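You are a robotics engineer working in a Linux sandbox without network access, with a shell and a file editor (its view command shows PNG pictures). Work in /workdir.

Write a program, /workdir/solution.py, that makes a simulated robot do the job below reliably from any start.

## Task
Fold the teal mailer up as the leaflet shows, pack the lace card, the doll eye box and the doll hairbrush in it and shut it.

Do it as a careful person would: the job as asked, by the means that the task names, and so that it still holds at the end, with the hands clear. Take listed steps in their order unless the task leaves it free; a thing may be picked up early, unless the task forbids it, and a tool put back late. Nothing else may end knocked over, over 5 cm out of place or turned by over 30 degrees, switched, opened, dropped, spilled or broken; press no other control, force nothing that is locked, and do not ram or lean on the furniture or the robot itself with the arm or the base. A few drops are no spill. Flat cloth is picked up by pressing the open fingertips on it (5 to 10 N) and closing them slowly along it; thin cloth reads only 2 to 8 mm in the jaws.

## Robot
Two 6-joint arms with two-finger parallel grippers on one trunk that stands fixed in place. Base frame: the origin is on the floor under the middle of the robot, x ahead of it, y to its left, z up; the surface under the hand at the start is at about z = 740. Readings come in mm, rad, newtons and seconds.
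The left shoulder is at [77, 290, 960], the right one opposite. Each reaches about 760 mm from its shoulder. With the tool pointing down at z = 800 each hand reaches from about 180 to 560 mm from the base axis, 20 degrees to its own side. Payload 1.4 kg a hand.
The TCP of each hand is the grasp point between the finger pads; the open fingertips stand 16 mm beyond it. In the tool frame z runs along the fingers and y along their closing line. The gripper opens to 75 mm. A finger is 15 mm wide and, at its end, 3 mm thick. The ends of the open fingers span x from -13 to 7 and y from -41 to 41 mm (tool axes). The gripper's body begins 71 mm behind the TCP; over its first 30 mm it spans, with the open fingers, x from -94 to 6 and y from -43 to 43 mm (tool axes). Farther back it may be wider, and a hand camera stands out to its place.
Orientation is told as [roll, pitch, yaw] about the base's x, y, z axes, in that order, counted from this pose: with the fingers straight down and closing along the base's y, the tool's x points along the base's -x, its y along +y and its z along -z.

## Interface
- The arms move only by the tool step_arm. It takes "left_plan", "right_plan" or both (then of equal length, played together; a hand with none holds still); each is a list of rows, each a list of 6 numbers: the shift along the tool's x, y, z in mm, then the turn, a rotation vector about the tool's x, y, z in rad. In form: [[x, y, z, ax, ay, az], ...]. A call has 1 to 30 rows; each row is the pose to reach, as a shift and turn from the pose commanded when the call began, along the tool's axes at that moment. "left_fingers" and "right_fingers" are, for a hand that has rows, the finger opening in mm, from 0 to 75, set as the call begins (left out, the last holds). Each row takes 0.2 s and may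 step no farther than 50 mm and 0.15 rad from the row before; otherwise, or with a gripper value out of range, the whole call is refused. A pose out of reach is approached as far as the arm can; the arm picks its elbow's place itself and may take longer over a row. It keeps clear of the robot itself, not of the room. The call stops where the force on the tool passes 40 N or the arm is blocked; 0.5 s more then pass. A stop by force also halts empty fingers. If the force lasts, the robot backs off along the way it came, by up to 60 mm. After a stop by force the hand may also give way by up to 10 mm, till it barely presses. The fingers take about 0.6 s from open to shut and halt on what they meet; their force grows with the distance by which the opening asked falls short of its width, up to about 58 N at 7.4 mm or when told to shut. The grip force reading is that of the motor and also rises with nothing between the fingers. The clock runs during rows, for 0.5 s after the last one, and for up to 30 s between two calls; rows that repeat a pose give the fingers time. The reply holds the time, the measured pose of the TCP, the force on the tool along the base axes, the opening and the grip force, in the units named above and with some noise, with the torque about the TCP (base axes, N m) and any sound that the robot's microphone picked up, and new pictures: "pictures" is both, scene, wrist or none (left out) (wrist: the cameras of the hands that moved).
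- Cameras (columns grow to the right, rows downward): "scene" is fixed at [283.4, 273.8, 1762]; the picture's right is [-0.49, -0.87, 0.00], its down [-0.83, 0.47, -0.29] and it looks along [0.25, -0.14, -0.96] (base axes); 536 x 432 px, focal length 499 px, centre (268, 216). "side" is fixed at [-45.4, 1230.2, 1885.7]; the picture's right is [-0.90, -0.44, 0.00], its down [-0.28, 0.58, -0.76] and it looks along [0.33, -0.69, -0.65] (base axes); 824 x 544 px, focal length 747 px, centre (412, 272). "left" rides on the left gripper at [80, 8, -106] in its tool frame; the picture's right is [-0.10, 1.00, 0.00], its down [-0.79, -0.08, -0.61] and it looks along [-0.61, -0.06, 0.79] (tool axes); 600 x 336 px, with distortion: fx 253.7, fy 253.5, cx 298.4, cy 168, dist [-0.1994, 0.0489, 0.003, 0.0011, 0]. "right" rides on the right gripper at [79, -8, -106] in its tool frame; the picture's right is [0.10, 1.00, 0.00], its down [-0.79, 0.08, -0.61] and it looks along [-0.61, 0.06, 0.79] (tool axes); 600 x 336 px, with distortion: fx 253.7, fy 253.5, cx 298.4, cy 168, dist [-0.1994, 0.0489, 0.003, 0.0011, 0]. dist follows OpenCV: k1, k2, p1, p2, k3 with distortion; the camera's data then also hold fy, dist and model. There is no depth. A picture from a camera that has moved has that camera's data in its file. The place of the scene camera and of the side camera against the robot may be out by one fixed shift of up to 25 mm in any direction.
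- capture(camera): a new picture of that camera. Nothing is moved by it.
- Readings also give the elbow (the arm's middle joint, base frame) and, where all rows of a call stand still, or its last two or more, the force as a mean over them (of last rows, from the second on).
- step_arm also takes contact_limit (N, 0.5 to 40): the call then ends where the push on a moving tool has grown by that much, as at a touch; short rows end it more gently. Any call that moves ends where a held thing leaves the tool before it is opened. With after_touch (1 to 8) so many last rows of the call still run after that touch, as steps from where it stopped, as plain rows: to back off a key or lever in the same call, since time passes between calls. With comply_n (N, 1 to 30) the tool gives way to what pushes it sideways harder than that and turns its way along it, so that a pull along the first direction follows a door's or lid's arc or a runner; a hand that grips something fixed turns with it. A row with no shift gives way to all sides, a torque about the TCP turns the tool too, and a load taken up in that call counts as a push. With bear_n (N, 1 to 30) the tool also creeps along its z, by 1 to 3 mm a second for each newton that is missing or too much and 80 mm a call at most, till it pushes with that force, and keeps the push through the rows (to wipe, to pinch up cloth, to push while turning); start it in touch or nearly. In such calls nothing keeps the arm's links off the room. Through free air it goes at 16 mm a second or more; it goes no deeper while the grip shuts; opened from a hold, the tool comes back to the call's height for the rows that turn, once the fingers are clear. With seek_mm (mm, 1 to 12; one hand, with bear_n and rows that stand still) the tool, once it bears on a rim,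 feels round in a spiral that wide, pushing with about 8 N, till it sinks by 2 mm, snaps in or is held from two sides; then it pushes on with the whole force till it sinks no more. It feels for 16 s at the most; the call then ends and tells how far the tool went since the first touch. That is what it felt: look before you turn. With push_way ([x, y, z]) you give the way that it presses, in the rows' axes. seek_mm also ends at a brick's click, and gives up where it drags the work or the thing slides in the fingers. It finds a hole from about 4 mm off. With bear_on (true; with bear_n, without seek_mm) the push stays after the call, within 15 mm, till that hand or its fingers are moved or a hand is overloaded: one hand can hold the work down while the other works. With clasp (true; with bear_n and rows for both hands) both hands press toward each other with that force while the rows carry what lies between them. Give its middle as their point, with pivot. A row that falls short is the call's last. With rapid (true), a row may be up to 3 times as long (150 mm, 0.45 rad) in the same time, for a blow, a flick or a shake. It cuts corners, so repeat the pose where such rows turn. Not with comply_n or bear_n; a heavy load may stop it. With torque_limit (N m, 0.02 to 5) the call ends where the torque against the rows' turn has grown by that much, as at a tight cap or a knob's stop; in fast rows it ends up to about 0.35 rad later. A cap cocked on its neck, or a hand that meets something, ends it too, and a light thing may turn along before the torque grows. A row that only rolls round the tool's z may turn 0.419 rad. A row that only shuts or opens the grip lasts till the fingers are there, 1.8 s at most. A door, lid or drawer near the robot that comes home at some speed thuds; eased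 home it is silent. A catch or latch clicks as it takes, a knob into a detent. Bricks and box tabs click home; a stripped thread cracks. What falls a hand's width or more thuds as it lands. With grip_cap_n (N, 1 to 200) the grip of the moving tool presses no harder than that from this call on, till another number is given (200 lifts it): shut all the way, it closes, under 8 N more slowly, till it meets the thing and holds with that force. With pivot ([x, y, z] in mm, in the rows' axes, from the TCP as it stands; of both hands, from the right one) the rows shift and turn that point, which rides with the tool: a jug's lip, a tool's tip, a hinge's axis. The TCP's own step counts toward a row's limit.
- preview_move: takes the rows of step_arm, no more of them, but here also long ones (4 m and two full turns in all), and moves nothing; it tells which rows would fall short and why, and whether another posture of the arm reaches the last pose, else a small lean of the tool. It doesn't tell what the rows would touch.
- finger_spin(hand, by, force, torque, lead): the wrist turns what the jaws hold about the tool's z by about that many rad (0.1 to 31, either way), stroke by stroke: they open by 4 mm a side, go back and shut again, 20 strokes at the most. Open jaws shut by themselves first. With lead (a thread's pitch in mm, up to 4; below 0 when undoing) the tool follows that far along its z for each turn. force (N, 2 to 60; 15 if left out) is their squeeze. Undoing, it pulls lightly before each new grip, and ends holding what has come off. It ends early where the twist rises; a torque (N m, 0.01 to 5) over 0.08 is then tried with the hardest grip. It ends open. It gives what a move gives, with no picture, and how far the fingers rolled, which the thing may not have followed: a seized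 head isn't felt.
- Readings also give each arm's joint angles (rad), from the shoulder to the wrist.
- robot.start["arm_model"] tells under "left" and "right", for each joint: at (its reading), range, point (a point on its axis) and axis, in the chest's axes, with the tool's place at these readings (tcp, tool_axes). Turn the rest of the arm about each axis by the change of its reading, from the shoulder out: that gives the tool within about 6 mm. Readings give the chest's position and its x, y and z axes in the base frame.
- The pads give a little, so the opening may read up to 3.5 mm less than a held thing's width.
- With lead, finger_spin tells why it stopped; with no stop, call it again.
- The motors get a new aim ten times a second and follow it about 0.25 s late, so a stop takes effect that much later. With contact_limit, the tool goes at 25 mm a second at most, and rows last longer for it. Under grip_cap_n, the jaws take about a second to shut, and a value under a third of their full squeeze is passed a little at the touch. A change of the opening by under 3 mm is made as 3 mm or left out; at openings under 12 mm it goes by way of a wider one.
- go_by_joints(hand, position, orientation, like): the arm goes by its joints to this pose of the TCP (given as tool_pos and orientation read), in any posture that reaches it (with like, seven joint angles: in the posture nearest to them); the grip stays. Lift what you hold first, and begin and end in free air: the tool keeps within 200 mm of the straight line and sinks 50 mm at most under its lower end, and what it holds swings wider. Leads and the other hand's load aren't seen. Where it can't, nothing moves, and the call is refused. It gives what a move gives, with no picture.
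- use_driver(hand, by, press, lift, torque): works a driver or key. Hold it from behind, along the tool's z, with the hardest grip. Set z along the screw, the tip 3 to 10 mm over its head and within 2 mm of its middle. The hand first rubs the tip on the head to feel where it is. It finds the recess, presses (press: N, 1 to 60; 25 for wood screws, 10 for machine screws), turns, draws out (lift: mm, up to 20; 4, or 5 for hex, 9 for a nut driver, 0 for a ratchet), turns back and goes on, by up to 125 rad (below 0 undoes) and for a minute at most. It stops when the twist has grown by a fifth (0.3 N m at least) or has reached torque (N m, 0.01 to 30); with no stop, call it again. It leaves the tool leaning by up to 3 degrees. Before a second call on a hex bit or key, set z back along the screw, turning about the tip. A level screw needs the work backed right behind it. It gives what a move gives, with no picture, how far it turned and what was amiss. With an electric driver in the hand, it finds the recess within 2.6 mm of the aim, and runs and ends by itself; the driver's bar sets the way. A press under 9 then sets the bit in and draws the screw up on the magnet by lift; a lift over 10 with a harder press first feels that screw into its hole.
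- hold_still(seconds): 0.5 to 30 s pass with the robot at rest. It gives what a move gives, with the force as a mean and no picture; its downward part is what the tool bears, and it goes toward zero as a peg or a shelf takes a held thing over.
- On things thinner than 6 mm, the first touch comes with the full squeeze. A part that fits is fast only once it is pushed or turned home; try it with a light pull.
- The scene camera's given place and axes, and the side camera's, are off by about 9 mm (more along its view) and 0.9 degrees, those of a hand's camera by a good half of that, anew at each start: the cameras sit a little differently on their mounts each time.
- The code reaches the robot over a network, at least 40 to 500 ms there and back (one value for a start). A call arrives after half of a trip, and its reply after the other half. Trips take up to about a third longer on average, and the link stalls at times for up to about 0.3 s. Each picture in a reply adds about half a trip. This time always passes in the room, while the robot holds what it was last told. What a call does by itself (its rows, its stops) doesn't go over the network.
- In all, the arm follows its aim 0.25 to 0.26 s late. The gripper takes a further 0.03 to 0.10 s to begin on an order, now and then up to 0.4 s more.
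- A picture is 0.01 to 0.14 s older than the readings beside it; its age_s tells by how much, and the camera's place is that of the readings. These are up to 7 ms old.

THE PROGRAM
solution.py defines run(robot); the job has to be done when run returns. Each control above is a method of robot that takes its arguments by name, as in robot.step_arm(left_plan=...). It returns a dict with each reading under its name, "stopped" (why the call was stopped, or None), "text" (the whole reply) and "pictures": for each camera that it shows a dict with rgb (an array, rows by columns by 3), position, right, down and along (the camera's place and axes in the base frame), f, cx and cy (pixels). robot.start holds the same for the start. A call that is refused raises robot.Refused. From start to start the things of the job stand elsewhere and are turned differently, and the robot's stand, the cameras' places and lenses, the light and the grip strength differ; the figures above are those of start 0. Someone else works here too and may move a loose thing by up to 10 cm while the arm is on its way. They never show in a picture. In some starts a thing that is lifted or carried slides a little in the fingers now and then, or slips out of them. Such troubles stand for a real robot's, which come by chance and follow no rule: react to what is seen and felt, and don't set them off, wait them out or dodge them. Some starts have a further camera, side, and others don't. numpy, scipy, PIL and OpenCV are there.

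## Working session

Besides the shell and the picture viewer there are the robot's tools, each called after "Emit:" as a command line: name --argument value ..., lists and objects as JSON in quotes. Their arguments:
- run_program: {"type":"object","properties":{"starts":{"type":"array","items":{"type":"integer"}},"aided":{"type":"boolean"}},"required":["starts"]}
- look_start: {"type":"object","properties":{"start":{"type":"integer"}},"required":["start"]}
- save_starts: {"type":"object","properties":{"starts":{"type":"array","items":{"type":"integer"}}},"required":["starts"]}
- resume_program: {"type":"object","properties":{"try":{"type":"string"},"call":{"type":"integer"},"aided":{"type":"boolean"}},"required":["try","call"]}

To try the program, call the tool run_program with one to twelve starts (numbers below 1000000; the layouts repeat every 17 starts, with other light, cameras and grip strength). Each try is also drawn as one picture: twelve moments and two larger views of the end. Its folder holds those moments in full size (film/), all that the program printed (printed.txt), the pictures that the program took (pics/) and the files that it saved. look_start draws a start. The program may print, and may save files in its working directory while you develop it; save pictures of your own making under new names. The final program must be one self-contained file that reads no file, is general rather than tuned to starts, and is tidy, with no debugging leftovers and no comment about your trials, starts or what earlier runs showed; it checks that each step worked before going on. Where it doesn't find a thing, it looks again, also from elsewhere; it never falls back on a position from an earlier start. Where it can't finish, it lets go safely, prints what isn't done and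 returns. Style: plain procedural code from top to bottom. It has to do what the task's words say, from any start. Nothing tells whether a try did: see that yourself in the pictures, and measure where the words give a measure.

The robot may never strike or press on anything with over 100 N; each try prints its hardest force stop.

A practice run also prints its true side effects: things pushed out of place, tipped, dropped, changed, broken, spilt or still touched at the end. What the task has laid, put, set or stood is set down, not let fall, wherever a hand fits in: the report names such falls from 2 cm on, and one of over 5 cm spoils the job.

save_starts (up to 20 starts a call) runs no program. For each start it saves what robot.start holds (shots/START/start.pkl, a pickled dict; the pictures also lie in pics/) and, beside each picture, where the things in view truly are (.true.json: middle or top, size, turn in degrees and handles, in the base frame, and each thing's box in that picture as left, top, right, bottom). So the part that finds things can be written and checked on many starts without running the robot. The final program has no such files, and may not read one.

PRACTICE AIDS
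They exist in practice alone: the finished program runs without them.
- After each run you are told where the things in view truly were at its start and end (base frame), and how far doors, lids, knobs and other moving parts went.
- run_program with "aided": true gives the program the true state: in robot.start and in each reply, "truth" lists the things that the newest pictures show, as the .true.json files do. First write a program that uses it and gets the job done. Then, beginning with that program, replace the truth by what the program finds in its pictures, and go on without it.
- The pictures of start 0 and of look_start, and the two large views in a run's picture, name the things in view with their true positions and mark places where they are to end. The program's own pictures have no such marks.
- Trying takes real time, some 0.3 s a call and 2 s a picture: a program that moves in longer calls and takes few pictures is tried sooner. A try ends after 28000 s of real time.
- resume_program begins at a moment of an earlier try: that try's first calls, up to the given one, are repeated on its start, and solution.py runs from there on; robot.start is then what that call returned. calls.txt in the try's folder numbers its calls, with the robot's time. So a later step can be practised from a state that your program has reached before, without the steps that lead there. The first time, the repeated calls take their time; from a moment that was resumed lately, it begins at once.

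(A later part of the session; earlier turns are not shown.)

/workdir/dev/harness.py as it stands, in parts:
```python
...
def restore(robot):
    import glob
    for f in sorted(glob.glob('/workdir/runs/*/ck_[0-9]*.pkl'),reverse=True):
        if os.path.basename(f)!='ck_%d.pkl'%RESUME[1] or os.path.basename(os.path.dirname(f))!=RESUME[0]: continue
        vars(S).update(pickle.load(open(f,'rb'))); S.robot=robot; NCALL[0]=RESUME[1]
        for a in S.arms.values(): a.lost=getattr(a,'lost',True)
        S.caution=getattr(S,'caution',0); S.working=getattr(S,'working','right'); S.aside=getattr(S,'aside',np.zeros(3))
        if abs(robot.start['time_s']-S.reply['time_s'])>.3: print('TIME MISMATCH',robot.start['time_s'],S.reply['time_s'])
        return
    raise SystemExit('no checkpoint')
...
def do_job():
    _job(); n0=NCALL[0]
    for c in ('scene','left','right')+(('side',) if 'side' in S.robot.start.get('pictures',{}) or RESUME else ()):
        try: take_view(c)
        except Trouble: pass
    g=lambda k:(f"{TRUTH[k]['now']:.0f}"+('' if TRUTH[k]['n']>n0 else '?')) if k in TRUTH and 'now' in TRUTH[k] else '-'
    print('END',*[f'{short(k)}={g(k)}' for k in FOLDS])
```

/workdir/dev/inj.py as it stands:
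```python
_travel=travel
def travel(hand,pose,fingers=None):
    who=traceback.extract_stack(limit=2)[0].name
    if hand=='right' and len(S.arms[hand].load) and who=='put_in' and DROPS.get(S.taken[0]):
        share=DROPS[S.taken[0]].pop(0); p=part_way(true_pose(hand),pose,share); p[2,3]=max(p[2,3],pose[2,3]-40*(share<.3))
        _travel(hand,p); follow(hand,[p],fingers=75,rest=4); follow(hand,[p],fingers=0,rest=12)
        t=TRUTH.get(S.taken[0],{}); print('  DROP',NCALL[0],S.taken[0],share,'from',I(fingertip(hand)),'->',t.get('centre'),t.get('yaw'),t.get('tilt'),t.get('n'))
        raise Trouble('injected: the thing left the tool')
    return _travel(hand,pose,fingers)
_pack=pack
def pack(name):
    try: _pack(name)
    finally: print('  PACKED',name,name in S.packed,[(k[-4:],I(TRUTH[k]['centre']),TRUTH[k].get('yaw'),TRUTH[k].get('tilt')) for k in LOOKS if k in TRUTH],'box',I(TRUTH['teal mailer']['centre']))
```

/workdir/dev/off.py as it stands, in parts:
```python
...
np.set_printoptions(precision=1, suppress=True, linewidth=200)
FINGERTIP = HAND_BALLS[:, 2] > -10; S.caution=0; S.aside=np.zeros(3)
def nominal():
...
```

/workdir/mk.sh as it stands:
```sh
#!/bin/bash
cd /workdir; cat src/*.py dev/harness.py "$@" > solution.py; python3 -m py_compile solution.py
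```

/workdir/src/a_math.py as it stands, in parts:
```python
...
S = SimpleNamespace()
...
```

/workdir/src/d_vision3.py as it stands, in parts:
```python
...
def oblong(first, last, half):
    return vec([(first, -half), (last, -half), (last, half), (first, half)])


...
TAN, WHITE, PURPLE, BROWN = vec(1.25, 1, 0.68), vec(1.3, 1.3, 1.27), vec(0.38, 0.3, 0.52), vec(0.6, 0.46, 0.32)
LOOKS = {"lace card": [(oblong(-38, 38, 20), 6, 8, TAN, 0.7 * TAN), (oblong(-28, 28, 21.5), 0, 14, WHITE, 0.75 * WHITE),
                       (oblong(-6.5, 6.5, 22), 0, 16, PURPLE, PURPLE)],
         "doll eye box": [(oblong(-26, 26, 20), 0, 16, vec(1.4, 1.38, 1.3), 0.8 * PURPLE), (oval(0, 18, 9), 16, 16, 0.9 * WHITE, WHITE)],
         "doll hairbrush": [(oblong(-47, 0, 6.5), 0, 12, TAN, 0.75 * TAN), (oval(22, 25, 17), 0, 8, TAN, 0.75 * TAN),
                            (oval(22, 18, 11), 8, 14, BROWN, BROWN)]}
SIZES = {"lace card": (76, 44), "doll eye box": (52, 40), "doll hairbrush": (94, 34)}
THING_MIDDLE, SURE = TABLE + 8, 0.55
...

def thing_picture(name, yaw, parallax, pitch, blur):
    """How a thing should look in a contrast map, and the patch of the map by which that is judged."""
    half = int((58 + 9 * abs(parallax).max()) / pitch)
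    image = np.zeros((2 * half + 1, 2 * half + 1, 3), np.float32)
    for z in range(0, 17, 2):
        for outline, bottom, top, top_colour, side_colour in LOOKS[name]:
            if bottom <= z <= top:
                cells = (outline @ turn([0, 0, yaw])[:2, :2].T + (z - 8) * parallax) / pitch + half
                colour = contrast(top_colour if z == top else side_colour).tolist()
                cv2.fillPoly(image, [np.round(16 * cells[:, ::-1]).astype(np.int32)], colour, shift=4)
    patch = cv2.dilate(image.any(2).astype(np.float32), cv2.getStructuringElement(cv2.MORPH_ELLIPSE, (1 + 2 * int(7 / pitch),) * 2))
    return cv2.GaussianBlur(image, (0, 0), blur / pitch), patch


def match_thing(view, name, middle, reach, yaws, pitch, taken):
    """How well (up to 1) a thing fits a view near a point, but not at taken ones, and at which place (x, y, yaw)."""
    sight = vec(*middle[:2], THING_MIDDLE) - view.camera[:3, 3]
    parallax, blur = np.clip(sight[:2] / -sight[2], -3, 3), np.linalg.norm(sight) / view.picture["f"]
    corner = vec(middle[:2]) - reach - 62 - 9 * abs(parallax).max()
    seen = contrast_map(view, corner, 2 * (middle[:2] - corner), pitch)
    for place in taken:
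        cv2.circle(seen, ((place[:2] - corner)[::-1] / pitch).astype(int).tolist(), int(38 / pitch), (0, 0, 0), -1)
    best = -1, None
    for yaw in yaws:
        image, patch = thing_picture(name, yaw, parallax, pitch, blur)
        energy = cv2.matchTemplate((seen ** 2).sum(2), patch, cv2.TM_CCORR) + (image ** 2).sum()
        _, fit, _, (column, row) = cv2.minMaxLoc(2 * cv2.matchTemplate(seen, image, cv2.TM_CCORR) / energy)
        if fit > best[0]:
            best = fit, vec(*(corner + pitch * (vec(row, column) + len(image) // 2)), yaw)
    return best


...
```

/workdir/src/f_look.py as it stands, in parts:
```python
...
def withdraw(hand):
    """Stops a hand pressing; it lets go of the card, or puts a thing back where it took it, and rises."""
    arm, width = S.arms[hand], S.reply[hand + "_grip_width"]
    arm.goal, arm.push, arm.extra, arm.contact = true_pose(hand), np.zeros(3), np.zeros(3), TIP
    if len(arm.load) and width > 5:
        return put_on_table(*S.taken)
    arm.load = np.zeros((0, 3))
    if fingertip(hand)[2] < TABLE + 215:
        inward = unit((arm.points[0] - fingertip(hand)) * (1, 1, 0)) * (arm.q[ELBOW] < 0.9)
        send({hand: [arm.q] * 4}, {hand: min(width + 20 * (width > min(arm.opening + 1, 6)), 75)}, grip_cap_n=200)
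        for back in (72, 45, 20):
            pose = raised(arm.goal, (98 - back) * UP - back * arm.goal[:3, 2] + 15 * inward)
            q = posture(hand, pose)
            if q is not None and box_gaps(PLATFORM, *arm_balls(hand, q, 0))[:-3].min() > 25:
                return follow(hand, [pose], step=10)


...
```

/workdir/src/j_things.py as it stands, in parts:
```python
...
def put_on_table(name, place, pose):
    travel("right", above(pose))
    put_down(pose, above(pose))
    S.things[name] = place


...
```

View /workdir/tmp/a.png

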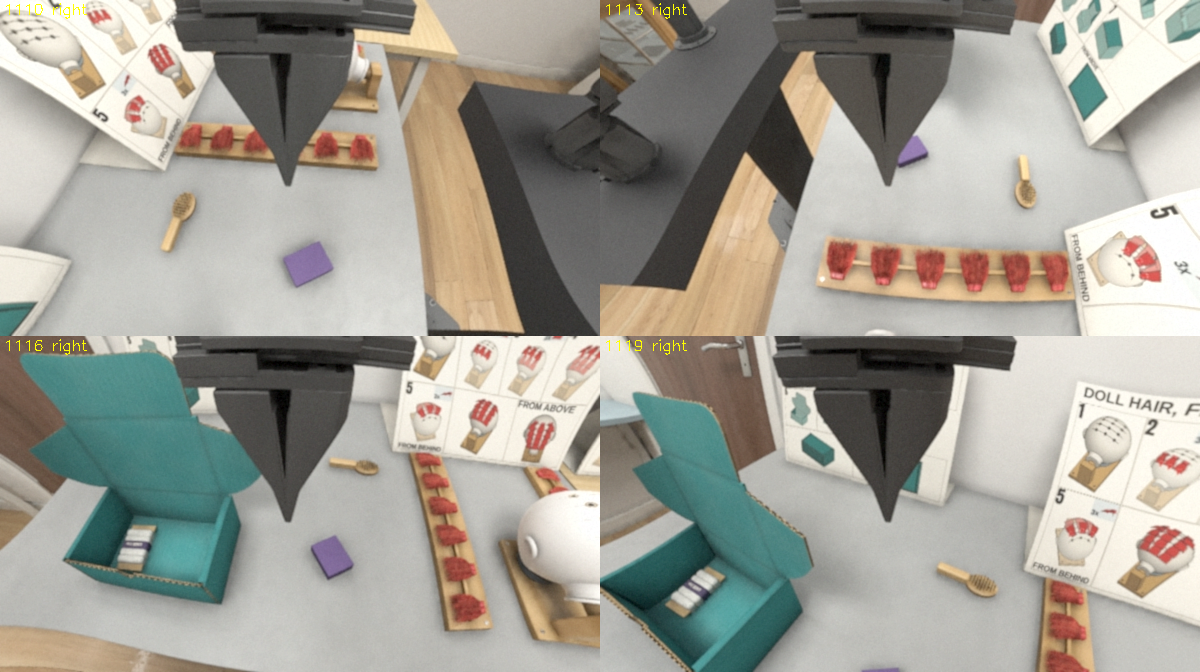

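```bash
cd /workdir && grep -n "S.packed\|S.taken" src/*.py && python3 - <<'E'
import sys; sys.path.insert(0,'dev'); from ed import *
sub('d_vision3','''SIZES = {''','''UNDERSIDES = {"lace card": LOOKS["lace card"], "doll eye box": [(oblong(-26, 26, 20), 0, 16, 1.25 * PURPLE, 0.8 * PURPLE)],
              "doll hairbrush": LOOKS["doll hairbrush"][:2]}
SIZES = {''')
sub('d_vision3','def thing_picture(name, yaw,','def thing_picture(parts, yaw,')
sub('d_vision3','side_colour in LOOKS[name]:','side_colour in parts:')
sub('d_vision3','''    for yaw in yaws:
        image, patch = thing_picture(name, yaw,''','''    for yaw, parts in product(yaws, [LOOKS[name]] + [UNDERSIDES[name]] * (name in S.dropped)):
        image, patch = thing_picture(parts, yaw,''')
sub('f_look','''    if len(arm.load) and width > 5:
        return put_on_table(*S.taken)
''','''    if len(arm.load):
        if width > 5 and "left the tool" not in str(S.reply["stopped"]):
            return put_on_table(*S.taken)
        S.dropped.add(S.taken[0])
''')
E
cat src/e_start.py; sed -i "s/S.caution=getattr(S,'caution',0);/S.dropped=getattr(S,'dropped',set()); S.caution=getattr(S,'caution',0);/" dev/harness.py; sed -i "s/S.caution=0; S.aside=np.zeros(3)/S.caution=0; S.aside=np.zeros(3); S.dropped=set()/" dev/off.py; sed -n 60,120p dev/off.py
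```

```text
src/e_start.py:9:    S.fixed_cameras, S.obstacles, S.things, S.packed, S.working = {}, [], {}, [], "right"
src/f_look.py:93:        return put_on_table(*S.taken)
src/j_things.py:145:    S.taken = (name, S.things[name], pose)
src/j_things.py:209:             if all((abs(vec(cell) - SLOTS[name]) > vec(SIZES[name]) / 2 + 8).any() for name in S.packed)]
src/j_things.py:248:            return S.packed.append(name)
src/l_run.py:31:        if name not in S.packed:
# ---------------------------------------------------------------- getting ready

PARKED = {hand: frame(turn([0, 0, 0.5 * s]) @ turn([0, -0.25, 0]) @ DOWN, [230, 430 * s, 1020]) for hand, s in SIDES.items()}


def begin(robot):
    S.robot, S.reply, S.stand, S.clicks, S.caution, S.aside = robot, robot.start, np.zeros(6), 0, 0, np.zeros(3)
    S.arms = {hand: make_arm(robot.start, hand) for hand in HANDS}
    S.fixed_cameras, S.obstacles, S.things, S.packed, S.working = {}, [], {}, [], "right"
    S.mailer = make_mailer(400, 150, 0)
    for hand in HANDS:
        S.arms[hand].goal = read_pose(robot.start, hand)


def park(hand):
    here = true_pose(hand)
    jump(hand, frame(here[:3, :3], [*here[:2, 3], max(here[2, 3], 1000)]))
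    travel(hand, PARKED[hand], 75)


def find_blank(scene):
    """Finds the flat blank roughly: in the scene camera's view, or else with the left hand's."""
    for lookout in (None, (370, 330, 90, 0), (370, 180, 90, 0)):
        for view in views_from("left", [lookout]) if lookout else [scene]:
            place, fit = search_mailer(view, np.radians(np.arange(-60, 61, 3)))
            if fit > 0.6:
                S.mailer.place = place
                return
    raise Trouble("the blank was not found")


def viewpoints(hand, count):
    """Varied poses of a hand from which its camera sees much of the blank, in a short order."""
    arm, room, random, chosen = S.arms[hand], surroundings(hand), np.random.default_rng(len(S.sightings)), []
    middle = spot(40, 0, 0)
    middle = middle + unit(arm.points[0] - middle) * (1, 1, 0) * np.clip(np.hypot(*(arm.points[0] - middle)[:2]) - 510, 0, 130)
    for _ in range(300 * count):
        place = middle + random.uniform((-130, -200, 70), (60, 200, 190))
        heading = np.arctan2(*(place - arm.points[0])[1::-1])
        R = turn([0, 0, heading + random.uniform(-1.6, 1.6)]) @ turn([*random.uniform(-0.6, 0.6, 2), 0]) @ DOWN
        pose = frame(R, place)
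        eye, sight = apply(pose, [80, 0, -106]), R @ vec(-0.4, 0, 0.9)
        if sight[2] > -0.65 or np.linalg.norm(eye + sight * (TABLE - eye[2]) / sight[2] - middle) > 110 or place[0] > 560:
            continue
        q, miss = motor_angles(hand, pose, arm.q)
        if miss < 0.5 and min((q - arm.usable[:, 0]).min(), (arm.usable[:, 1] - q).min()) > 0.15 and room(q, 75) > 35:
            chosen.append((q[5], pose))
        if len(chosen) == count:
            break
    return [pose for _, pose in sorted(chosen, key=lambda c: c[0])]


def learn_arm(hand):
    """Looks at the flat blank from many poses and calibrates the arm by it."""
    for count in (12, 6, 6):
        for number, pose in enumerate(viewpoints(hand, count)):
            if has_room(hand, pose):
                travel(hand, pose, 75 * (number % 2))
                call("hold_still", seconds=0.5)
                known = sum(s.hand == hand for s in S.sightings)
                if add_sighting(take_view(hand), wide=known < 4) and known in (0, 1, 3):
                    calibrate()
        if calibrate()[hand] >= 10:
            return travel(hand, PARKED[hand], 75)
    raise Trouble(f"the {hand} hand's pictures of the blank do not agree")


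def learn_robot():
    """Calibrates both arms and the scene camera on the flat blank, which has to lie still meanwhile."""
    S.sightings, S.stand = [], np.zeros(6)
    for hand in HANDS:
        S.arms[hand].errors = ARM_GUESS.copy()
        park(hand)
    before = take_view("scene")
    find_blank(before)
    for hand in HANDS:
        learn_arm(hand)
    cameras = [locate_camera(view, S.mailer, FIXED_SPREAD, (30, 20, 12, 6, 3, 3))[0] for view in (before, take_view("scene"))]
    corners = apply(on_table(*S.mailer.place), np.pad(PANELS["floor"].outline, ((0, 0), (0, 1))))
    if abs(project(before.picture, cameras[0], corners) - project(before.picture, cameras[1], corners)).max() > 2:
        raise Trouble("the blank has been moved")
    S.fixed_cameras["scene"] = cameras[1]


def survey_table():
    """Finds the other work on the table, which is to be kept clear of, and the things."""
    views = [take_view("scene")] + views_from("right", LOOKOUTS[:3])
    S.station, fit = locate_station(views)
    if fit < 0.3:
        raise Trouble("the other work on the table was not made out")
    S.obstacles = [(vec(low) + (*S.station, TABLE), vec(high) + (*S.station, TABLE), skin) for low, high, skin in FURNITURE]
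    find_things(LOOKS, views)


def get_ready():
    for step in (learn_robot, survey_table):
        for tries_left in (2, 1, 0):
            try:
                step()
                break
            except Trouble as trouble:
                if not tries_left:
                    raise
                back_off(trouble)


            if push:
                M,ax,pt=forward(arm,q); aim=q+np.cross(ax,apply(M,TIP)-pt)@push[0]/1000/STIFFNESS
                ma,ra=arm_balls(h,aim,op); put(h+' plat aim',box_gaps(PLATFORM,ma[:-3],ra[:-3]).min()-20); put(h+' lim aim',np.degrees(np.minimum(aim-arm.limits[:,0],arm.limits[:,1]-aim).min())+5)
            G[h]=guarded_balls(h,aim)
            put(h+' lim',np.degrees(np.minimum(q-arm.limits[:,0],arm.limits[:,1]-q).min()))
            body=np.r_[HAND_BALLS[:,2]<-35,np.ones(len(r)-n,bool)]
            put(h+' table',(m[body,2]-r[body]-TABLE).min()); put(h+' plat',box_gaps(PLATFORM,m[:-3],r[:-3]).min()-20)
            for k,b in OBST.items(): put(h+' '+k,box_gaps(b,m,r).min()-8)
            g=panel_gaps(P,m,r)
            for i,nm in enumerate(names): put(h+':'+nm,(g[i][body].min()+5 if nm in skip.get(h,()) else g[i].min()))
        if len(B)==2: put('guard',balls_gap(G['left'],G['right'])+5); put('mate',(cdist(B['left'][0],B['right'][0])-B['left'][1][:,None]-B['right'][1]).min())
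    return out
CACHE={}; OBST={}
def worst(g,n=5): return ' '.join('%s %d;'%(k,v) for k,v in sorted(g.items(),key=lambda kv:kv[1])[:n])
def climb(f,x,step,n=300,seed=0,lo=None,hi=None):
    rnd=np.random.default_rng(seed); x=vec(x); step=vec(step)
    def sc(x):
        v=vec(list(f(x).values())); return -4*np.log(np.exp(-np.clip(v,-99,200)/4).sum())
    b=sc(x)
    for i in range(n):
        y=x+step*rnd.normal(size=len(x))*(rnd.random(len(x))<.4)*(1-.7*i/n)
        if lo is not None: y=np.clip(y,lo,hi)
        s=sc(y)
        if s>b: x,b=y,s
    CACHE.clear(); return x,b

def dev_view(v):
    v=copy.copy(v); return develop(v,[arm_balls(h,v.qs[h],v.openings[h]) for h in HANDS])
def tname(k): return k.replace(' wall top',' top').replace(' wall','').replace('lid wing','wing').replace('tuck flap','tuck')
def overlay(v,cam=None,mailer=None,s=2,reach=1.5):
    cam=v.camera if cam is None else cam; mailer=mailer or S.mailer
    im=(255*(v.picture['rgb']/255)**.8*(.7+.3*v.free[...,None])).astype(np.uint8); im=cv2.resize(im,None,fx=s,fy=s,interpolation=cv2.INTER_CUBIC)
    for nm,P in panel_poses(mailer).items():
        o=PANELS[nm].outline; Q=np.vstack([np.linspace(a,b,8) for a,b in zip(o,np.roll(o,-1,0))]); Q=apply(P,np.c_[Q,np.full(len(Q),CARD/2)])
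        if (unit(Q-cam[:3,3])@cam[:3,2]).min()>.4: cv2.polylines(im,[np.round((project(v.picture,cam,Q)+.5)*s-.5).astype(np.int32)],True,(255,0,255),1)
    r=find_rims(v,cam,mailer,reach)
    for p,t in zip(r.seen,r.trust): cv2.circle(im,np.round((p+.5)*s-.5).astype(int).tolist(),1,(255,255,0) if t==1 else (255,0,0),-1)
    return im[::-1,::-1] if v.name in HANDS else im
def shot_truth(s):
    import json
    T={}
    for f in glob.glob(f'/workdir/shots/{s}/pics/*.true.json'):
        dd=json.load(open(f)); dd=dd if isinstance(dd,list) else dd.get('things',dd)
        for t in dd: T[t['name']]=t
    return T
STATIONS=[(525,-258),(425,-208),(475,-208),(475,-208),(475,-408),(475,-358),(425,-258),(475,-258),(475,-258),(525,-308),(475,-208),(525,-308),(525,-408),(425,-208),(425,-208),(425,-308),(425,-358)]
def layout(s):
    nominal(); T=shot_truth(s); S.station=vec(STATIONS[s]); m=T['teal mailer']
    S.obstacles=[(vec(lo)+(*S.station,TABLE),vec(hi)+(*S.station,TABLE),r) for lo,hi,r in FURNITURE]
    S.mailer=make_mailer(m['centre'][0]-3.5,m['centre'][1]+4,np.radians(m['yaw']+90))
    S.things={k:vec(*T[k]['centre'][:2],np.radians(T[k]['yaw'])) for k in LOOKS}
    for h in HANDS: S.arms[h].aim=S.arms[h].q
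BOXED=dict(front=88,back=88,**{f'{s} {n}':90 for s in SIDES for n in ('outer','top','inner','front ear','back ear')},**{'left wing':27})
def from_run(run,ck=None):
    d=rundir(run)
    vars(S).update(pickle.load(open(d+f'/ck_{ck}.pkl','rb')) if ck else pickle.load(open(d+'/log.pkl','rb'))['S'])
    for a in S.arms.values(): a.usable=a.limits.copy(); a.usable[2,0]=np.radians(21)
def at_call(run,n):
    e=[e for e in load(run)['log'] if e['n']==n][0]
    for h in HANDS: a=S.arms[h]; a.q=e['q'][h]; a.aim=e['aim'][h]; a.opening=e['r'][h+'_grip_width']
def why(hand,q,opening=0):
```

```bash
cd /workdir && python3 - <<'E'
import sys; sys.path.insert(0,'dev'); from ed import *
sub('e_start','''    S.fixed_cameras, S.obstacles, S.things, S.packed, S.working = {}, [], {}, [], "right"
''','''    S.fixed_cameras, S.obstacles, S.things, S.packed, S.dropped, S.working = {}, [], {}, [], set(), "right"
''')
sub('l_run','''        if name not in S.packed:
            pack(name)
''','''        pack(name)
''')
E
cat >> dev/harness.py <<'E'
_pack0=pack
def pack(name):
    if name not in S.packed: _pack0(name)
E
sed -i "s/        raise Trouble('injected/        S.reply['stopped']='left the tool'; raise Trouble('injected/" dev/inj.py
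cat > dev/x.py <<'E'
RESUME=('109_start141',1106); QUIET[0]=False
DROPS={'doll hairbrush':[.3,.72,.6,.85]}
def main():
    S.dropped.add('doll eye box'); S.things.pop('doll eye box',None)
    do_job()
E
cat dev/inj.py >> dev/x.py; ./mk.sh dev/x.py
```

```text
(no output)
```

Emit:
resume_program --try "runs/109_start141" --call 1106 --aided true

```text
start 141: the program ran to its end; ended at 2188 s after 0 calls; force stops 0; side effects: order lace was dropped, not set down; lace card was let fall 10 cm into its place; picture: runs/110_start141/film.png
truly, at the start (base frame, mm): teal mailer middle [386.0, 19.0, 741.0], turned -92.0 degrees; lace card middle [515.0, -240.0, 748.0], turned 31.0 degrees; teal mailer inside top [390.0, 19.0, 743.0], turned -92.0 degrees; doll eye box middle [673.0, -175.0, 748.0], turned -64.0 degrees; doll hairbrush middle [595.0, -211.0, 748.0], turned -94.0 degrees; teal mailer front wall middle [288.0, 23.0, 741.0], turned to 0.0 degrees (shut 90.0, open 0.0); teal mailer right inner wall middle [378.0, -195.0, 741.0], turned to 0.0 degrees (shut 90.0, open 0.0); teal mailer right wall top middle [379.0, -156.0, 741.0], turned to 0.0 degrees (shut 90.0, open 0.0); teal mailer left front ear middle [293.0, 145.0, 741.0], turned to -0.0 degrees (shut 90.0, open 0.0); pinned hair strip middle [335.0, -358.0, 756.0], turned 180.0 degrees; teal mailer right outer wall middle [381.0, -116.0, 741.0], turned to -0.0 degrees (shut 90.0, open 0.0); teal mailer right front ear middle [285.0, -100.0, 741.0], turned to -0.0 degrees (shut 90.0, open 0.0); pinned hair strip middle [391.0, -358.0, 756.0], turned -180.0 degrees; teal mailer left outer wall middle [391.0, 154.0, 741.0], turned to 0.0 degrees (shut 90.0, open 0.0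); pinned hair strip middle [447.0, -358.0, 756.0], turned -180.0 degrees; teal mailer left wall top middle [392.0, 194.0, 741.0], turned to 0.0 degrees (shut 90.0, open 0.0)
truly, at the end (base frame, mm): teal mailer middle [387.0, 67.0, 741.0], turned -90.0 degrees; lace card middle [387.0, 119.0, 751.0], turned 5.0 degrees; teal mailer inside top [391.0, 67.0, 743.0], turned -90.0 degrees; doll eye box middle [406.0, -171.0, 748.0], turned -149.0 degrees; doll hairbrush middle [595.0, -211.0, 748.0], turned -94.0 degrees; teal mailer left lid wing middle [439.0, 180.0, 875.0], turned to 21.9 degrees (shut 90.0, open 0.0); teal mailer right lid wing middle [449.0, -47.0, 875.0], turned to 1.4 degrees (shut 90.0, open 0.0); teal mailer left wall top middle [387.0, 162.0, 815.0], turned to 83.3 degrees (shut 90.0, open 0.0); teal mailer right wall top middle [388.0, -28.0, 815.0], turned to 84.7 degrees (shut 90.0, open 0.0); teal mailer tuck flap middle [450.0, 67.0, 967.0], turned to -0.5 degrees (shut 90.0, open 0.0); teal mailer left front ear middle [353.0, 162.0, 777.0], turned to 89.6 degrees (shut 90.0, open 0.0); teal mailer left outer wall middle [387.0, 166.0, 778.0], turned to 89.7 degrees (shut 90.0, open 0.0); teal mailer left inner wall middle [387.0, 159.0, 779.0], turned to 96.1 degrees (shut 90.0, open 0.0); teal mailer lid middle [449.0, 67.0, 874.0], turned to 0.0 degrees (shut 90.0, open 0.0); teal mailer right outer wall middle [388.0, -31.0, 778.0], turned to 89.6 degrees (shut 90.0, open 0.0); teal mailer right inner wall middle [388.0, -24.0, 779.0], turned to 94.7 degrees (shut 90.0, open 0.0)
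truly, parts that move: teal mailer front wall turns from 90 (shut) to 0 (open) degrees: 0 at the start, 0 to 89.5 on the way, 89.5 at the end; teal mailer right inner wall turns from 90 (shut) to 0 (open) degrees: 0 at the start, 0 to 94.7 on the way, 94.7 at the end; teal mailer right wall top turns from 90 (shut) to 0 (open) degrees: 0 at the start, 0 to 86.6 on the way, 84.7 at the end; teal mailer left front ear turns from 90 (shut) to 0 (open) degrees: -0 at the start, -0 to 89.6 on the way, 89.6 at the end; teal mailer right outer wall turns from 90 (shut) to 0 (open) degrees: -0 at the start, -0 to 90 on the way, 89.6 at the end; teal mailer right front ear turns from 90 (shut) to 0 (open) degrees: -0 at the start, -0 to -0 on the way, -0 at the end; teal mailer left outer wall turns from 90 (shut) to 0 (open) degrees: 0 at the start, 0 to 89.7 on the way, 89.7 at the end; teal mailer left wall top turns from 90 (shut) to 0 (open) degrees: 0 at the start, 0 to 83.4 on the way, 83.3 at the end
Traceback (most recent call last):
  File "solution.py", line 2373, in run
    if RESUME: restore(robot); main()
                               ~~~~^^
  File "solution.py", line 2410, in main
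    do_job()
    ~~~~~~^^
  File "solution.py", line 2397, in do_job
    _job(); n0=NCALL[0]
    ~~~~^^
  File "solution.py", line 2270, in do_job
    pack(name)
    ~~~~^^^^^^
  File "solution.py", line 2423, in pack
    finally: print('  PACKED',name,name in S.packed,[(k[-4:],I(TRUTH[k]['centre']),TRUTH[k].get('yaw'),TRUTH[k].get('tilt')) for k in LOOKS if k in TRUTH],'box',I(TRUTH['teal mailer']['centre']))
                                                                                                                                                                   ~~~~~^^^^^^^^^^^^^^^
KeyError: 'teal mailer'

CRASH
real 0 cpu 0 sim 2188.1
```

```bash
cd /workdir && cut -c1-170 runs/110_start141/out.txt | head -30
```

```text
Traceback (most recent call last):
  File "solution.py", line 2373, in run
    if RESUME: restore(robot); main()
                               ~~~~^^
  File "solution.py", line 2410, in main
    do_job()
    ~~~~~~^^
  File "solution.py", line 2397, in do_job
    _job(); n0=NCALL[0]
    ~~~~^^
  File "solution.py", line 2270, in do_job
    pack(name)
    ~~~~^^^^^^
  File "solution.py", line 2423, in pack
    finally: print('  PACKED',name,name in S.packed,[(k[-4:],I(TRUTH[k]['centre']),TRUTH[k].get('yaw'),TRUTH[k].get('tilt')) for k in LOOKS if k in TRUTH],'box',I(TRUTH['
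                                                                                                                                                                   ~~~~~^^
KeyError: 'teal mailer'

real 0 cpu 0 sim 2188.1
```

```bash
cd /workdir && sed -i "s/^    S.dropped.add('doll eye box');/    look(); S.dropped.add('doll eye box');/" dev/x.py && ./mk.sh dev/x.py; wc src/*.py
```

```text
    92    269   1926 src/a_math.py
   267   1654  12912 src/b_arm.py
   100    652   4704 src/c_mailer.py
   235   1705  13514 src/d_vision.py
    78    645   4678 src/d_vision2.py
   116    987   6850 src/d_vision3.py
   106    578   4757 src/e_start.py
   194   1255   9434 src/f_hand.py
   119    602   4984 src/f_look.py
   159   1078   7836 src/g_fold.py
   111    743   5512 src/h_walls.py
   220   1384  10268 src/i_sides.py
   251   1583  12537 src/j_things.py
   191   1091   8644 src/k_lid.py
    45    154   1476 src/l_run.py
  2284  14380 110032 total
```

Emit:
resume_program --try "runs/109_start141" --call 1106 --aided true

```text
start 141: the program ran to its end; ended at 3429 s after 572 calls; force stops 0; side effects: order lace was dropped, not set down; order brush was dropped, not set down; lace card was let fall 10 cm into its place; doll hairbrush was let fall 6 cm into its place; picture: runs/111_start141/film.png
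truly, at the start (base frame, mm): teal mailer middle [386.0, 19.0, 741.0], turned -92.0 degrees; lace card middle [515.0, -240.0, 748.0], turned 31.0 degrees; teal mailer inside top [390.0, 19.0, 743.0], turned -92.0 degrees; doll eye box middle [673.0, -175.0, 748.0], turned -64.0 degrees; doll hairbrush middle [595.0, -211.0, 748.0], turned -94.0 degrees; teal mailer front wall middle [288.0, 23.0, 741.0], turned to 0.0 degrees (shut 90.0, open 0.0); teal mailer right inner wall middle [378.0, -195.0, 741.0], turned to 0.0 degrees (shut 90.0, open 0.0); teal mailer right wall top middle [379.0, -156.0, 741.0], turned to 0.0 degrees (shut 90.0, open 0.0); teal mailer left front ear middle [293.0, 145.0, 741.0], turned to -0.0 degrees (shut 90.0, open 0.0); pinned hair strip middle [335.0, -358.0, 756.0], turned 180.0 degrees; teal mailer right outer wall middle [381.0, -116.0, 741.0], turned to -0.0 degrees (shut 90.0, open 0.0); teal mailer right front ear middle [285.0, -100.0, 741.0], turned to -0.0 degrees (shut 90.0, open 0.0); pinned hair strip middle [391.0, -358.0, 756.0], turned -180.0 degrees; teal mailer left outer wall middle [391.0, 154.0, 741.0], turned to 0.0 degrees (shut 90.0, open 0.0); pinned hair strip middle [447.0, -358.0, 756.0], turned -180.0 degrees; teal mailer left wall top middle [392.0, 194.0, 741.0], turned to 0.0 degrees (shut 90.0, open 0.0)
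truly, at the end (base frame, mm): teal mailer middle [397.0, 78.0, 741.0], turned -98.0 degrees; teal mailer right wall top middle [383.0, -16.0, 815.0], turned to 81.1 degrees (shut 90.0, open 0.0); teal mailer left wall top middle [410.0, 173.0, 815.0], turned to 78.5 degrees (shut 90.0, open 0.0); teal mailer right lid wing middle [386.0, -7.0, 785.0], turned to 92.7 degrees (shut 90.0, open 0.0); teal mailer right outer wall middle [382.0, -19.0, 778.0], turned to 89.7 degrees (shut 90.0, open 0.0); teal mailer right inner wall middle [383.0, -12.0, 780.0], turned to 98.3 degrees (shut 90.0, open 0.0); teal mailer left lid wing middle [410.0, 163.0, 785.0], turned to 93.0 degrees (shut 90.0, open 0.0); teal mailer left outer wall middle [411.0, 176.0, 778.0], turned to 89.7 degrees (shut 90.0, open 0.0); teal mailer left inner wall middle [410.0, 169.0, 780.0], turned to 100.9 degrees (shut 90.0, open 0.0); teal mailer lid middle [397.0, 78.0, 812.0], turned to 91.2 degrees (shut 90.0, open 0.0); teal mailer front wall middle [335.0, 87.0, 778.0], turned to 89.3 degrees (shut 90.0, open 0.0); teal mailer tuck flap middle [338.0, 87.0, 777.0], turned to 88.4 degrees (shut 90.0, open 0.0); teal mailer back wall middle [457.0, 70.0, 778.0], turned to 91.0 degrees (shut 90.0, open 0.0); pinned hair strip middle [335.0, -358.0, 756.0], turned 180.0 degrees; pinned hair strip middle [391.0, -358.0, 756.0], turned -180.0 degrees; pinned hair strip middle [447.0, -358.0, 756.0], turned -180.0 degrees
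truly, parts that move: teal mailer front wall turns from 90 (shut) to 0 (open) degrees: 0 at the start, 0 to 89.8 on the way, 89.3 at the end; teal mailer right inner wall turns from 90 (shut) to 0 (open) degrees: 0 at the start, 0 to 98.3 on the way, 98.3 at the end; teal mailer right wall top turns from 90 (shut) to 0 (open) degrees: 0 at the start, 0 to 84.7 on the way, 81.1 at the end; teal mailer left front ear turns from 90 (shut) to 0 (open) degrees: -0 at the start, -0 to 90 on the way, 89.6 at the end; teal mailer right outer wall turns from 90 (shut) to 0 (open) degrees: -0 at the start, -0 to 90.3 on the way, 89.7 at the end; teal mailer right front ear turns from 90 (shut) to 0 (open) degrees: -0 at the start, -0 to 90 on the way, 89.6 at the end; teal mailer left outer wall turns from 90 (shut) to 0 (open) degrees: 0 at the start, 0 to 90.3 on the way, 89.7 at the end; teal mailer left wall top turns from 90 (shut) to 0 (open) degrees: 0 at the start, 0 to 83.3 on the way, 78.5 at the end
 -> [442.0, -58.0, 748.0] -164.0 0 1320
  at 1320 ['put_in', 'travel'] Backing off: injected: the thing left the tool
pack t2689 (385 107 8) off -3 3 0 s97 LBear=84/90 Ltop=95/82 Linner=90/97 RBear=84/90 Rtop=106/84 Rinner=79/96 ck 1331
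  find rush:r88(-4 3 -1) rush:s90(-6 3 1)
slide_box t2725 (386 72 -0) off -4 3 -0 s95 Ltop=95/82 Linner=90/97 RBear=84/90 Rtop=107/83 Rinner=78/97 ck 1354
  sure 1357 9 28
  find rush:r25(114 -332 -14) rush:r47(31 16 40) rush:r88(-2 6 0)
  find rush:r85(-3 8 0) rush:r23(163 -328 164) rush:r43(35 18 41) rush:r88(-3 6 1)
  pick[1396] c13.3 p-12 t150 w14 rush:r87(-1 7 1)
pack t2966 (386 72 -0) off -4 3 -0 s96 LBear=84/90 Ltop=95/82 Linner=90/97 RFear=84/90 RBear=84/90 Rtop=108/83 Rinner=78/97 ck 1411
  find rush:r30(97 228 -116) rush:s35(-92 174 64) rush:r89(-2 3 0)
  pick[1426] c0.0 p29 t180 w14 rush:r89(-1 7 0)
  DROP 1430 doll hairbrush 0.85 from 408 39 843 -> [407.0, 36.0, 767.0] 179.0 0 1430
  at 1430 ['put_in', 'travel'] Backing off: injected: the thing left the tool
pack t3042 (390 71 3) off -4 4 1 s96 Ltop=95/82 Linner=90/98 RFear=85/90 Rtop=108/83 Rinner=77/97 ck 1440
  find rush:r42(-5 18 1) rush:s16(-3 3 -5) rush:r30(190 -435 -3) rush:r30(54 -31 -101) rush:r63(5 16 1)
  PACKED doll hairbrush True [('card', '394 122 751', 7.0, 0), (' box', '394 20 751', -175.0, 180), ('rush', '407 36 767', 179.0, 0)] box 394 67 741
hold_for_ t3097 (392 85 -5) off -5 3 1 s94 Ltop=95/82 RFear=85/90 Rtop=108/83 Rinner=77/98 ck -
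fold t3164 (392 84 -5) off -4 4 0 s95 Lwing=93/94 Ltop=95/82 Linner=90/98 RBear=84/90 Rtop=109/82 Rinner=77/98 fold_w~5 ck 1507
hold_for_ t3190 (395 86 -6) off -1 4 -0 s95 LBear=84/90 Ltop=95/81 Linner=90/99 Rtop=109/82 ck -
fold t3254 (391 87 -6) off -4 4 0 s95 LBear=84/90 Ltop=95/80 Linner=90/100 RFear=85/90 Rwing=93/93 Rtop=109/81 Rinner=76/98 fold_w~7 ck 1566
hold_for_ t3278 (397 84 -6) off -3 5 -0 s93 LBear=84/90 Ltop=95/80 Linner=90/101 Rtop=110/81 ck -
fold t3340 (398 83 -6) off -2 4 0 s94 tuck=67/66 Ltop=95/78 Linner=90/101 RFear=85/90 Rtop=110/81 Rinner=75/98 bend_t~8 ck 1619
shut_lid t3403 (392 81 -8) off -5 3 0 s99 lid=83/83 tuck=97/96 Ltop=95/78 Linner=90/101 Rtop=110/81 Rinner=75/98 lead_c~8 ck 1657
fold t3425 (392 82 -8) off -5 4 0 s99 lid=85/91 tuck=94/88 Ltop=96/78 Linner=90/101 Rtop=111/81 Rinner=74/98 press_~5 ck 1674
END front=89 back=91 lid=91 tuck=88 LFear=90? LBear=90? Lwing=93 Louter=90 Ltop=78 Linner=101 RFear=90? RBear=90? Rwing=93 Router=90 Rtop=81 Rinner=98
real 861 cpu 269 sim 3427.8
```

```bash
cd /workdir && cut -c1-150 runs/111_start141/out.txt | head -30
```

```text
main t2192 (384 71 0) off -3 4 0 s96 front=90 back=90 LFear=88/90 LBear=85 Lwing=22/22 Louter=91/90 Ltop=94/83 Linner=90/96 RFear=85/90 RBear=84 Route
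  PACKED lace card True [('card', '387 119 751', 5.0, 0), (' box', '406 -171 748', -149.0, 180), ('rush', '595 -211 748', -94.0, 0)] box 387 67 741
  find  box:r91(-1 4 -1)
  pick[1129] c0.0 p29 t0 w40  box:r95(-1 7 -1)
pack t2266 (381 68 2) off -4 3 0 s96 Ltop=94/83 Linner=90/96 RBear=84/90 Rtop=104/85 Rinner=82/95 ck 1147
  PACKED doll eye box True [('card', '382 115 751', 7.0, 0), (' box', '386 18 751', -177.0, 180), ('rush', '595 -211 748', -94.0, 0)] box 385 65 741
  pick[1158] c0.0 p29 t180 w14 rush:r86(-3 7 0)
  SOUND 1160 heard: thud
  DROP 1161 doll hairbrush 0.3 from 524 -109 845 -> [513.0, -127.0, 748.0] -108.0 0 1161
  at 1161 ['put_in', 'travel'] Backing off: injected: the thing left the tool
pack t2317 (381 69 2) off -4 4 0 s97 Ltop=94/83 Linner=90/96 Rtop=104/85 Rinner=82/95 ck 1172
  find rush:r31(-5 206 -164) rush:s88(-4 3 1)
  pick[1180] c0.0 p29 t180 w14 rush:r89(-4 8 -1)
  SOUND 1182 heard: thud
  DROP 1183 doll hairbrush 0.72 from 431 17 848 -> [420.0, 5.0, 748.0] -164.0 0 1183
  at 1183 ['put_in', 'travel'] Backing off: injected: the thing left the tool
pack t2372 (364 154 16) off -4 3 0 s31,27,89 Ltop=94/83 Linner=90/96 RFear=84/90 RBear=84/90 Rtop=104/85 Rinner=81/95 ck 1194
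  find rush:r90(-4 5 1) rush:s89(-4 3 1)
slide_box t2416 (390 71 0) off -3 4 0 s96 Ltop=94/82 Linner=90/97 RFear=84/90 Rtop=105/85 Rinner=81/95 ck 1219
  find rush:r82(-2 4 -5)
  pick[1235] c2.6 p44 t195 w45 rush:r86(-0 7 1)
  at 1235 ['put_aside', 'pick_up', 'pick_up'] Backing off: the fingers came down on the doll hairbrush
pack t2509 (389 -16 19) off -4 3 0 s21,90 Ltop=94/82 RFear=84/90 RBear=81/90 Rtop=105/85 Rinner=81/95 ck 1245
  find rush:r37(-114 169 109) rush:s24(-16 195 -138) rush:r82(-1 4 -2)
slide_box t2567 (387 71 -0) off -3 3 -0 s96 Ltop=94/82 Linner=90/97 Rtop=106/84 Rinner=80/96 ck 1275
  pick[1286] c2.6 p44 t195 w14 rush:r89(2 7 0) rush:r89(2 8 0)
pack t2618 (387 71 -0) off -3 3 -0 s96 Ltop=95/82 Linner=90/97 RBear=83/90 Rtop=106/84 Rinner=79/96 ck 1302
  find rush:r29(27 294 -103) rush:s35(-160 244 77) rush:r91(-1 5 0)
  pick[1317] c0.0 p29 t180 w14 rush:r89(-1 6 0)
  SOUND 1319 heard: thud
```

```bash
cd /workdir && wc -l src/*.py && cat mk.sh && cat dev/x.py | head -30
```

```text
    92 src/a_math.py
   267 src/b_arm.py
   100 src/c_mailer.py
   235 src/d_vision.py
    78 src/d_vision2.py
   116 src/d_vision3.py
   106 src/e_start.py
   194 src/f_hand.py
   119 src/f_look.py
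   159 src/g_fold.py
   111 src/h_walls.py
   220 src/i_sides.py
   251 src/j_things.py
   191 src/k_lid.py
    45 src/l_run.py
  2284 total
#!/bin/bash
cd /workdir; cat src/*.py dev/harness.py "$@" > solution.py; python3 -m py_compile solution.py
RESUME=('109_start141',1106); QUIET[0]=False
DROPS={'doll hairbrush':[.3,.72,.6,.85]}
def main():
    look(); S.dropped.add('doll eye box'); S.things.pop('doll eye box',None)
    do_job()
_travel=travel
def travel(hand,pose,fingers=None):
    who=traceback.extract_stack(limit=2)[0].name
    if hand=='right' and len(S.arms[hand].load) and who=='put_in' and DROPS.get(S.taken[0]):
        share=DROPS[S.taken[0]].pop(0); p=part_way(true_pose(hand),pose,share); p[2,3]=max(p[2,3],pose[2,3]-40*(share<.3))
        _travel(hand,p); follow(hand,[p],fingers=75,rest=4); follow(hand,[p],fingers=0,rest=12)
        t=TRUTH.get(S.taken[0],{}); print('  DROP',NCALL[0],S.taken[0],share,'from',I(fingertip(hand)),'->',t.get('centre'),t.get('yaw'),t.get('tilt'),t.get('n'))
        S.reply['stopped']='left the tool'; raise Trouble('injected: the thing left the tool')
    return _travel(hand,pose,fingers)
_pack=pack
def pack(name):
    try: _pack(name)
    finally: print('  PACKED',name,name in S.packed,[(k[-4:],I(TRUTH[k]['centre']),TRUTH[k].get('yaw'),TRUTH[k].get('tilt')) for k in LOOKS if k in TRUTH],'box',I(TRUTH['teal mailer']['centre']))
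```

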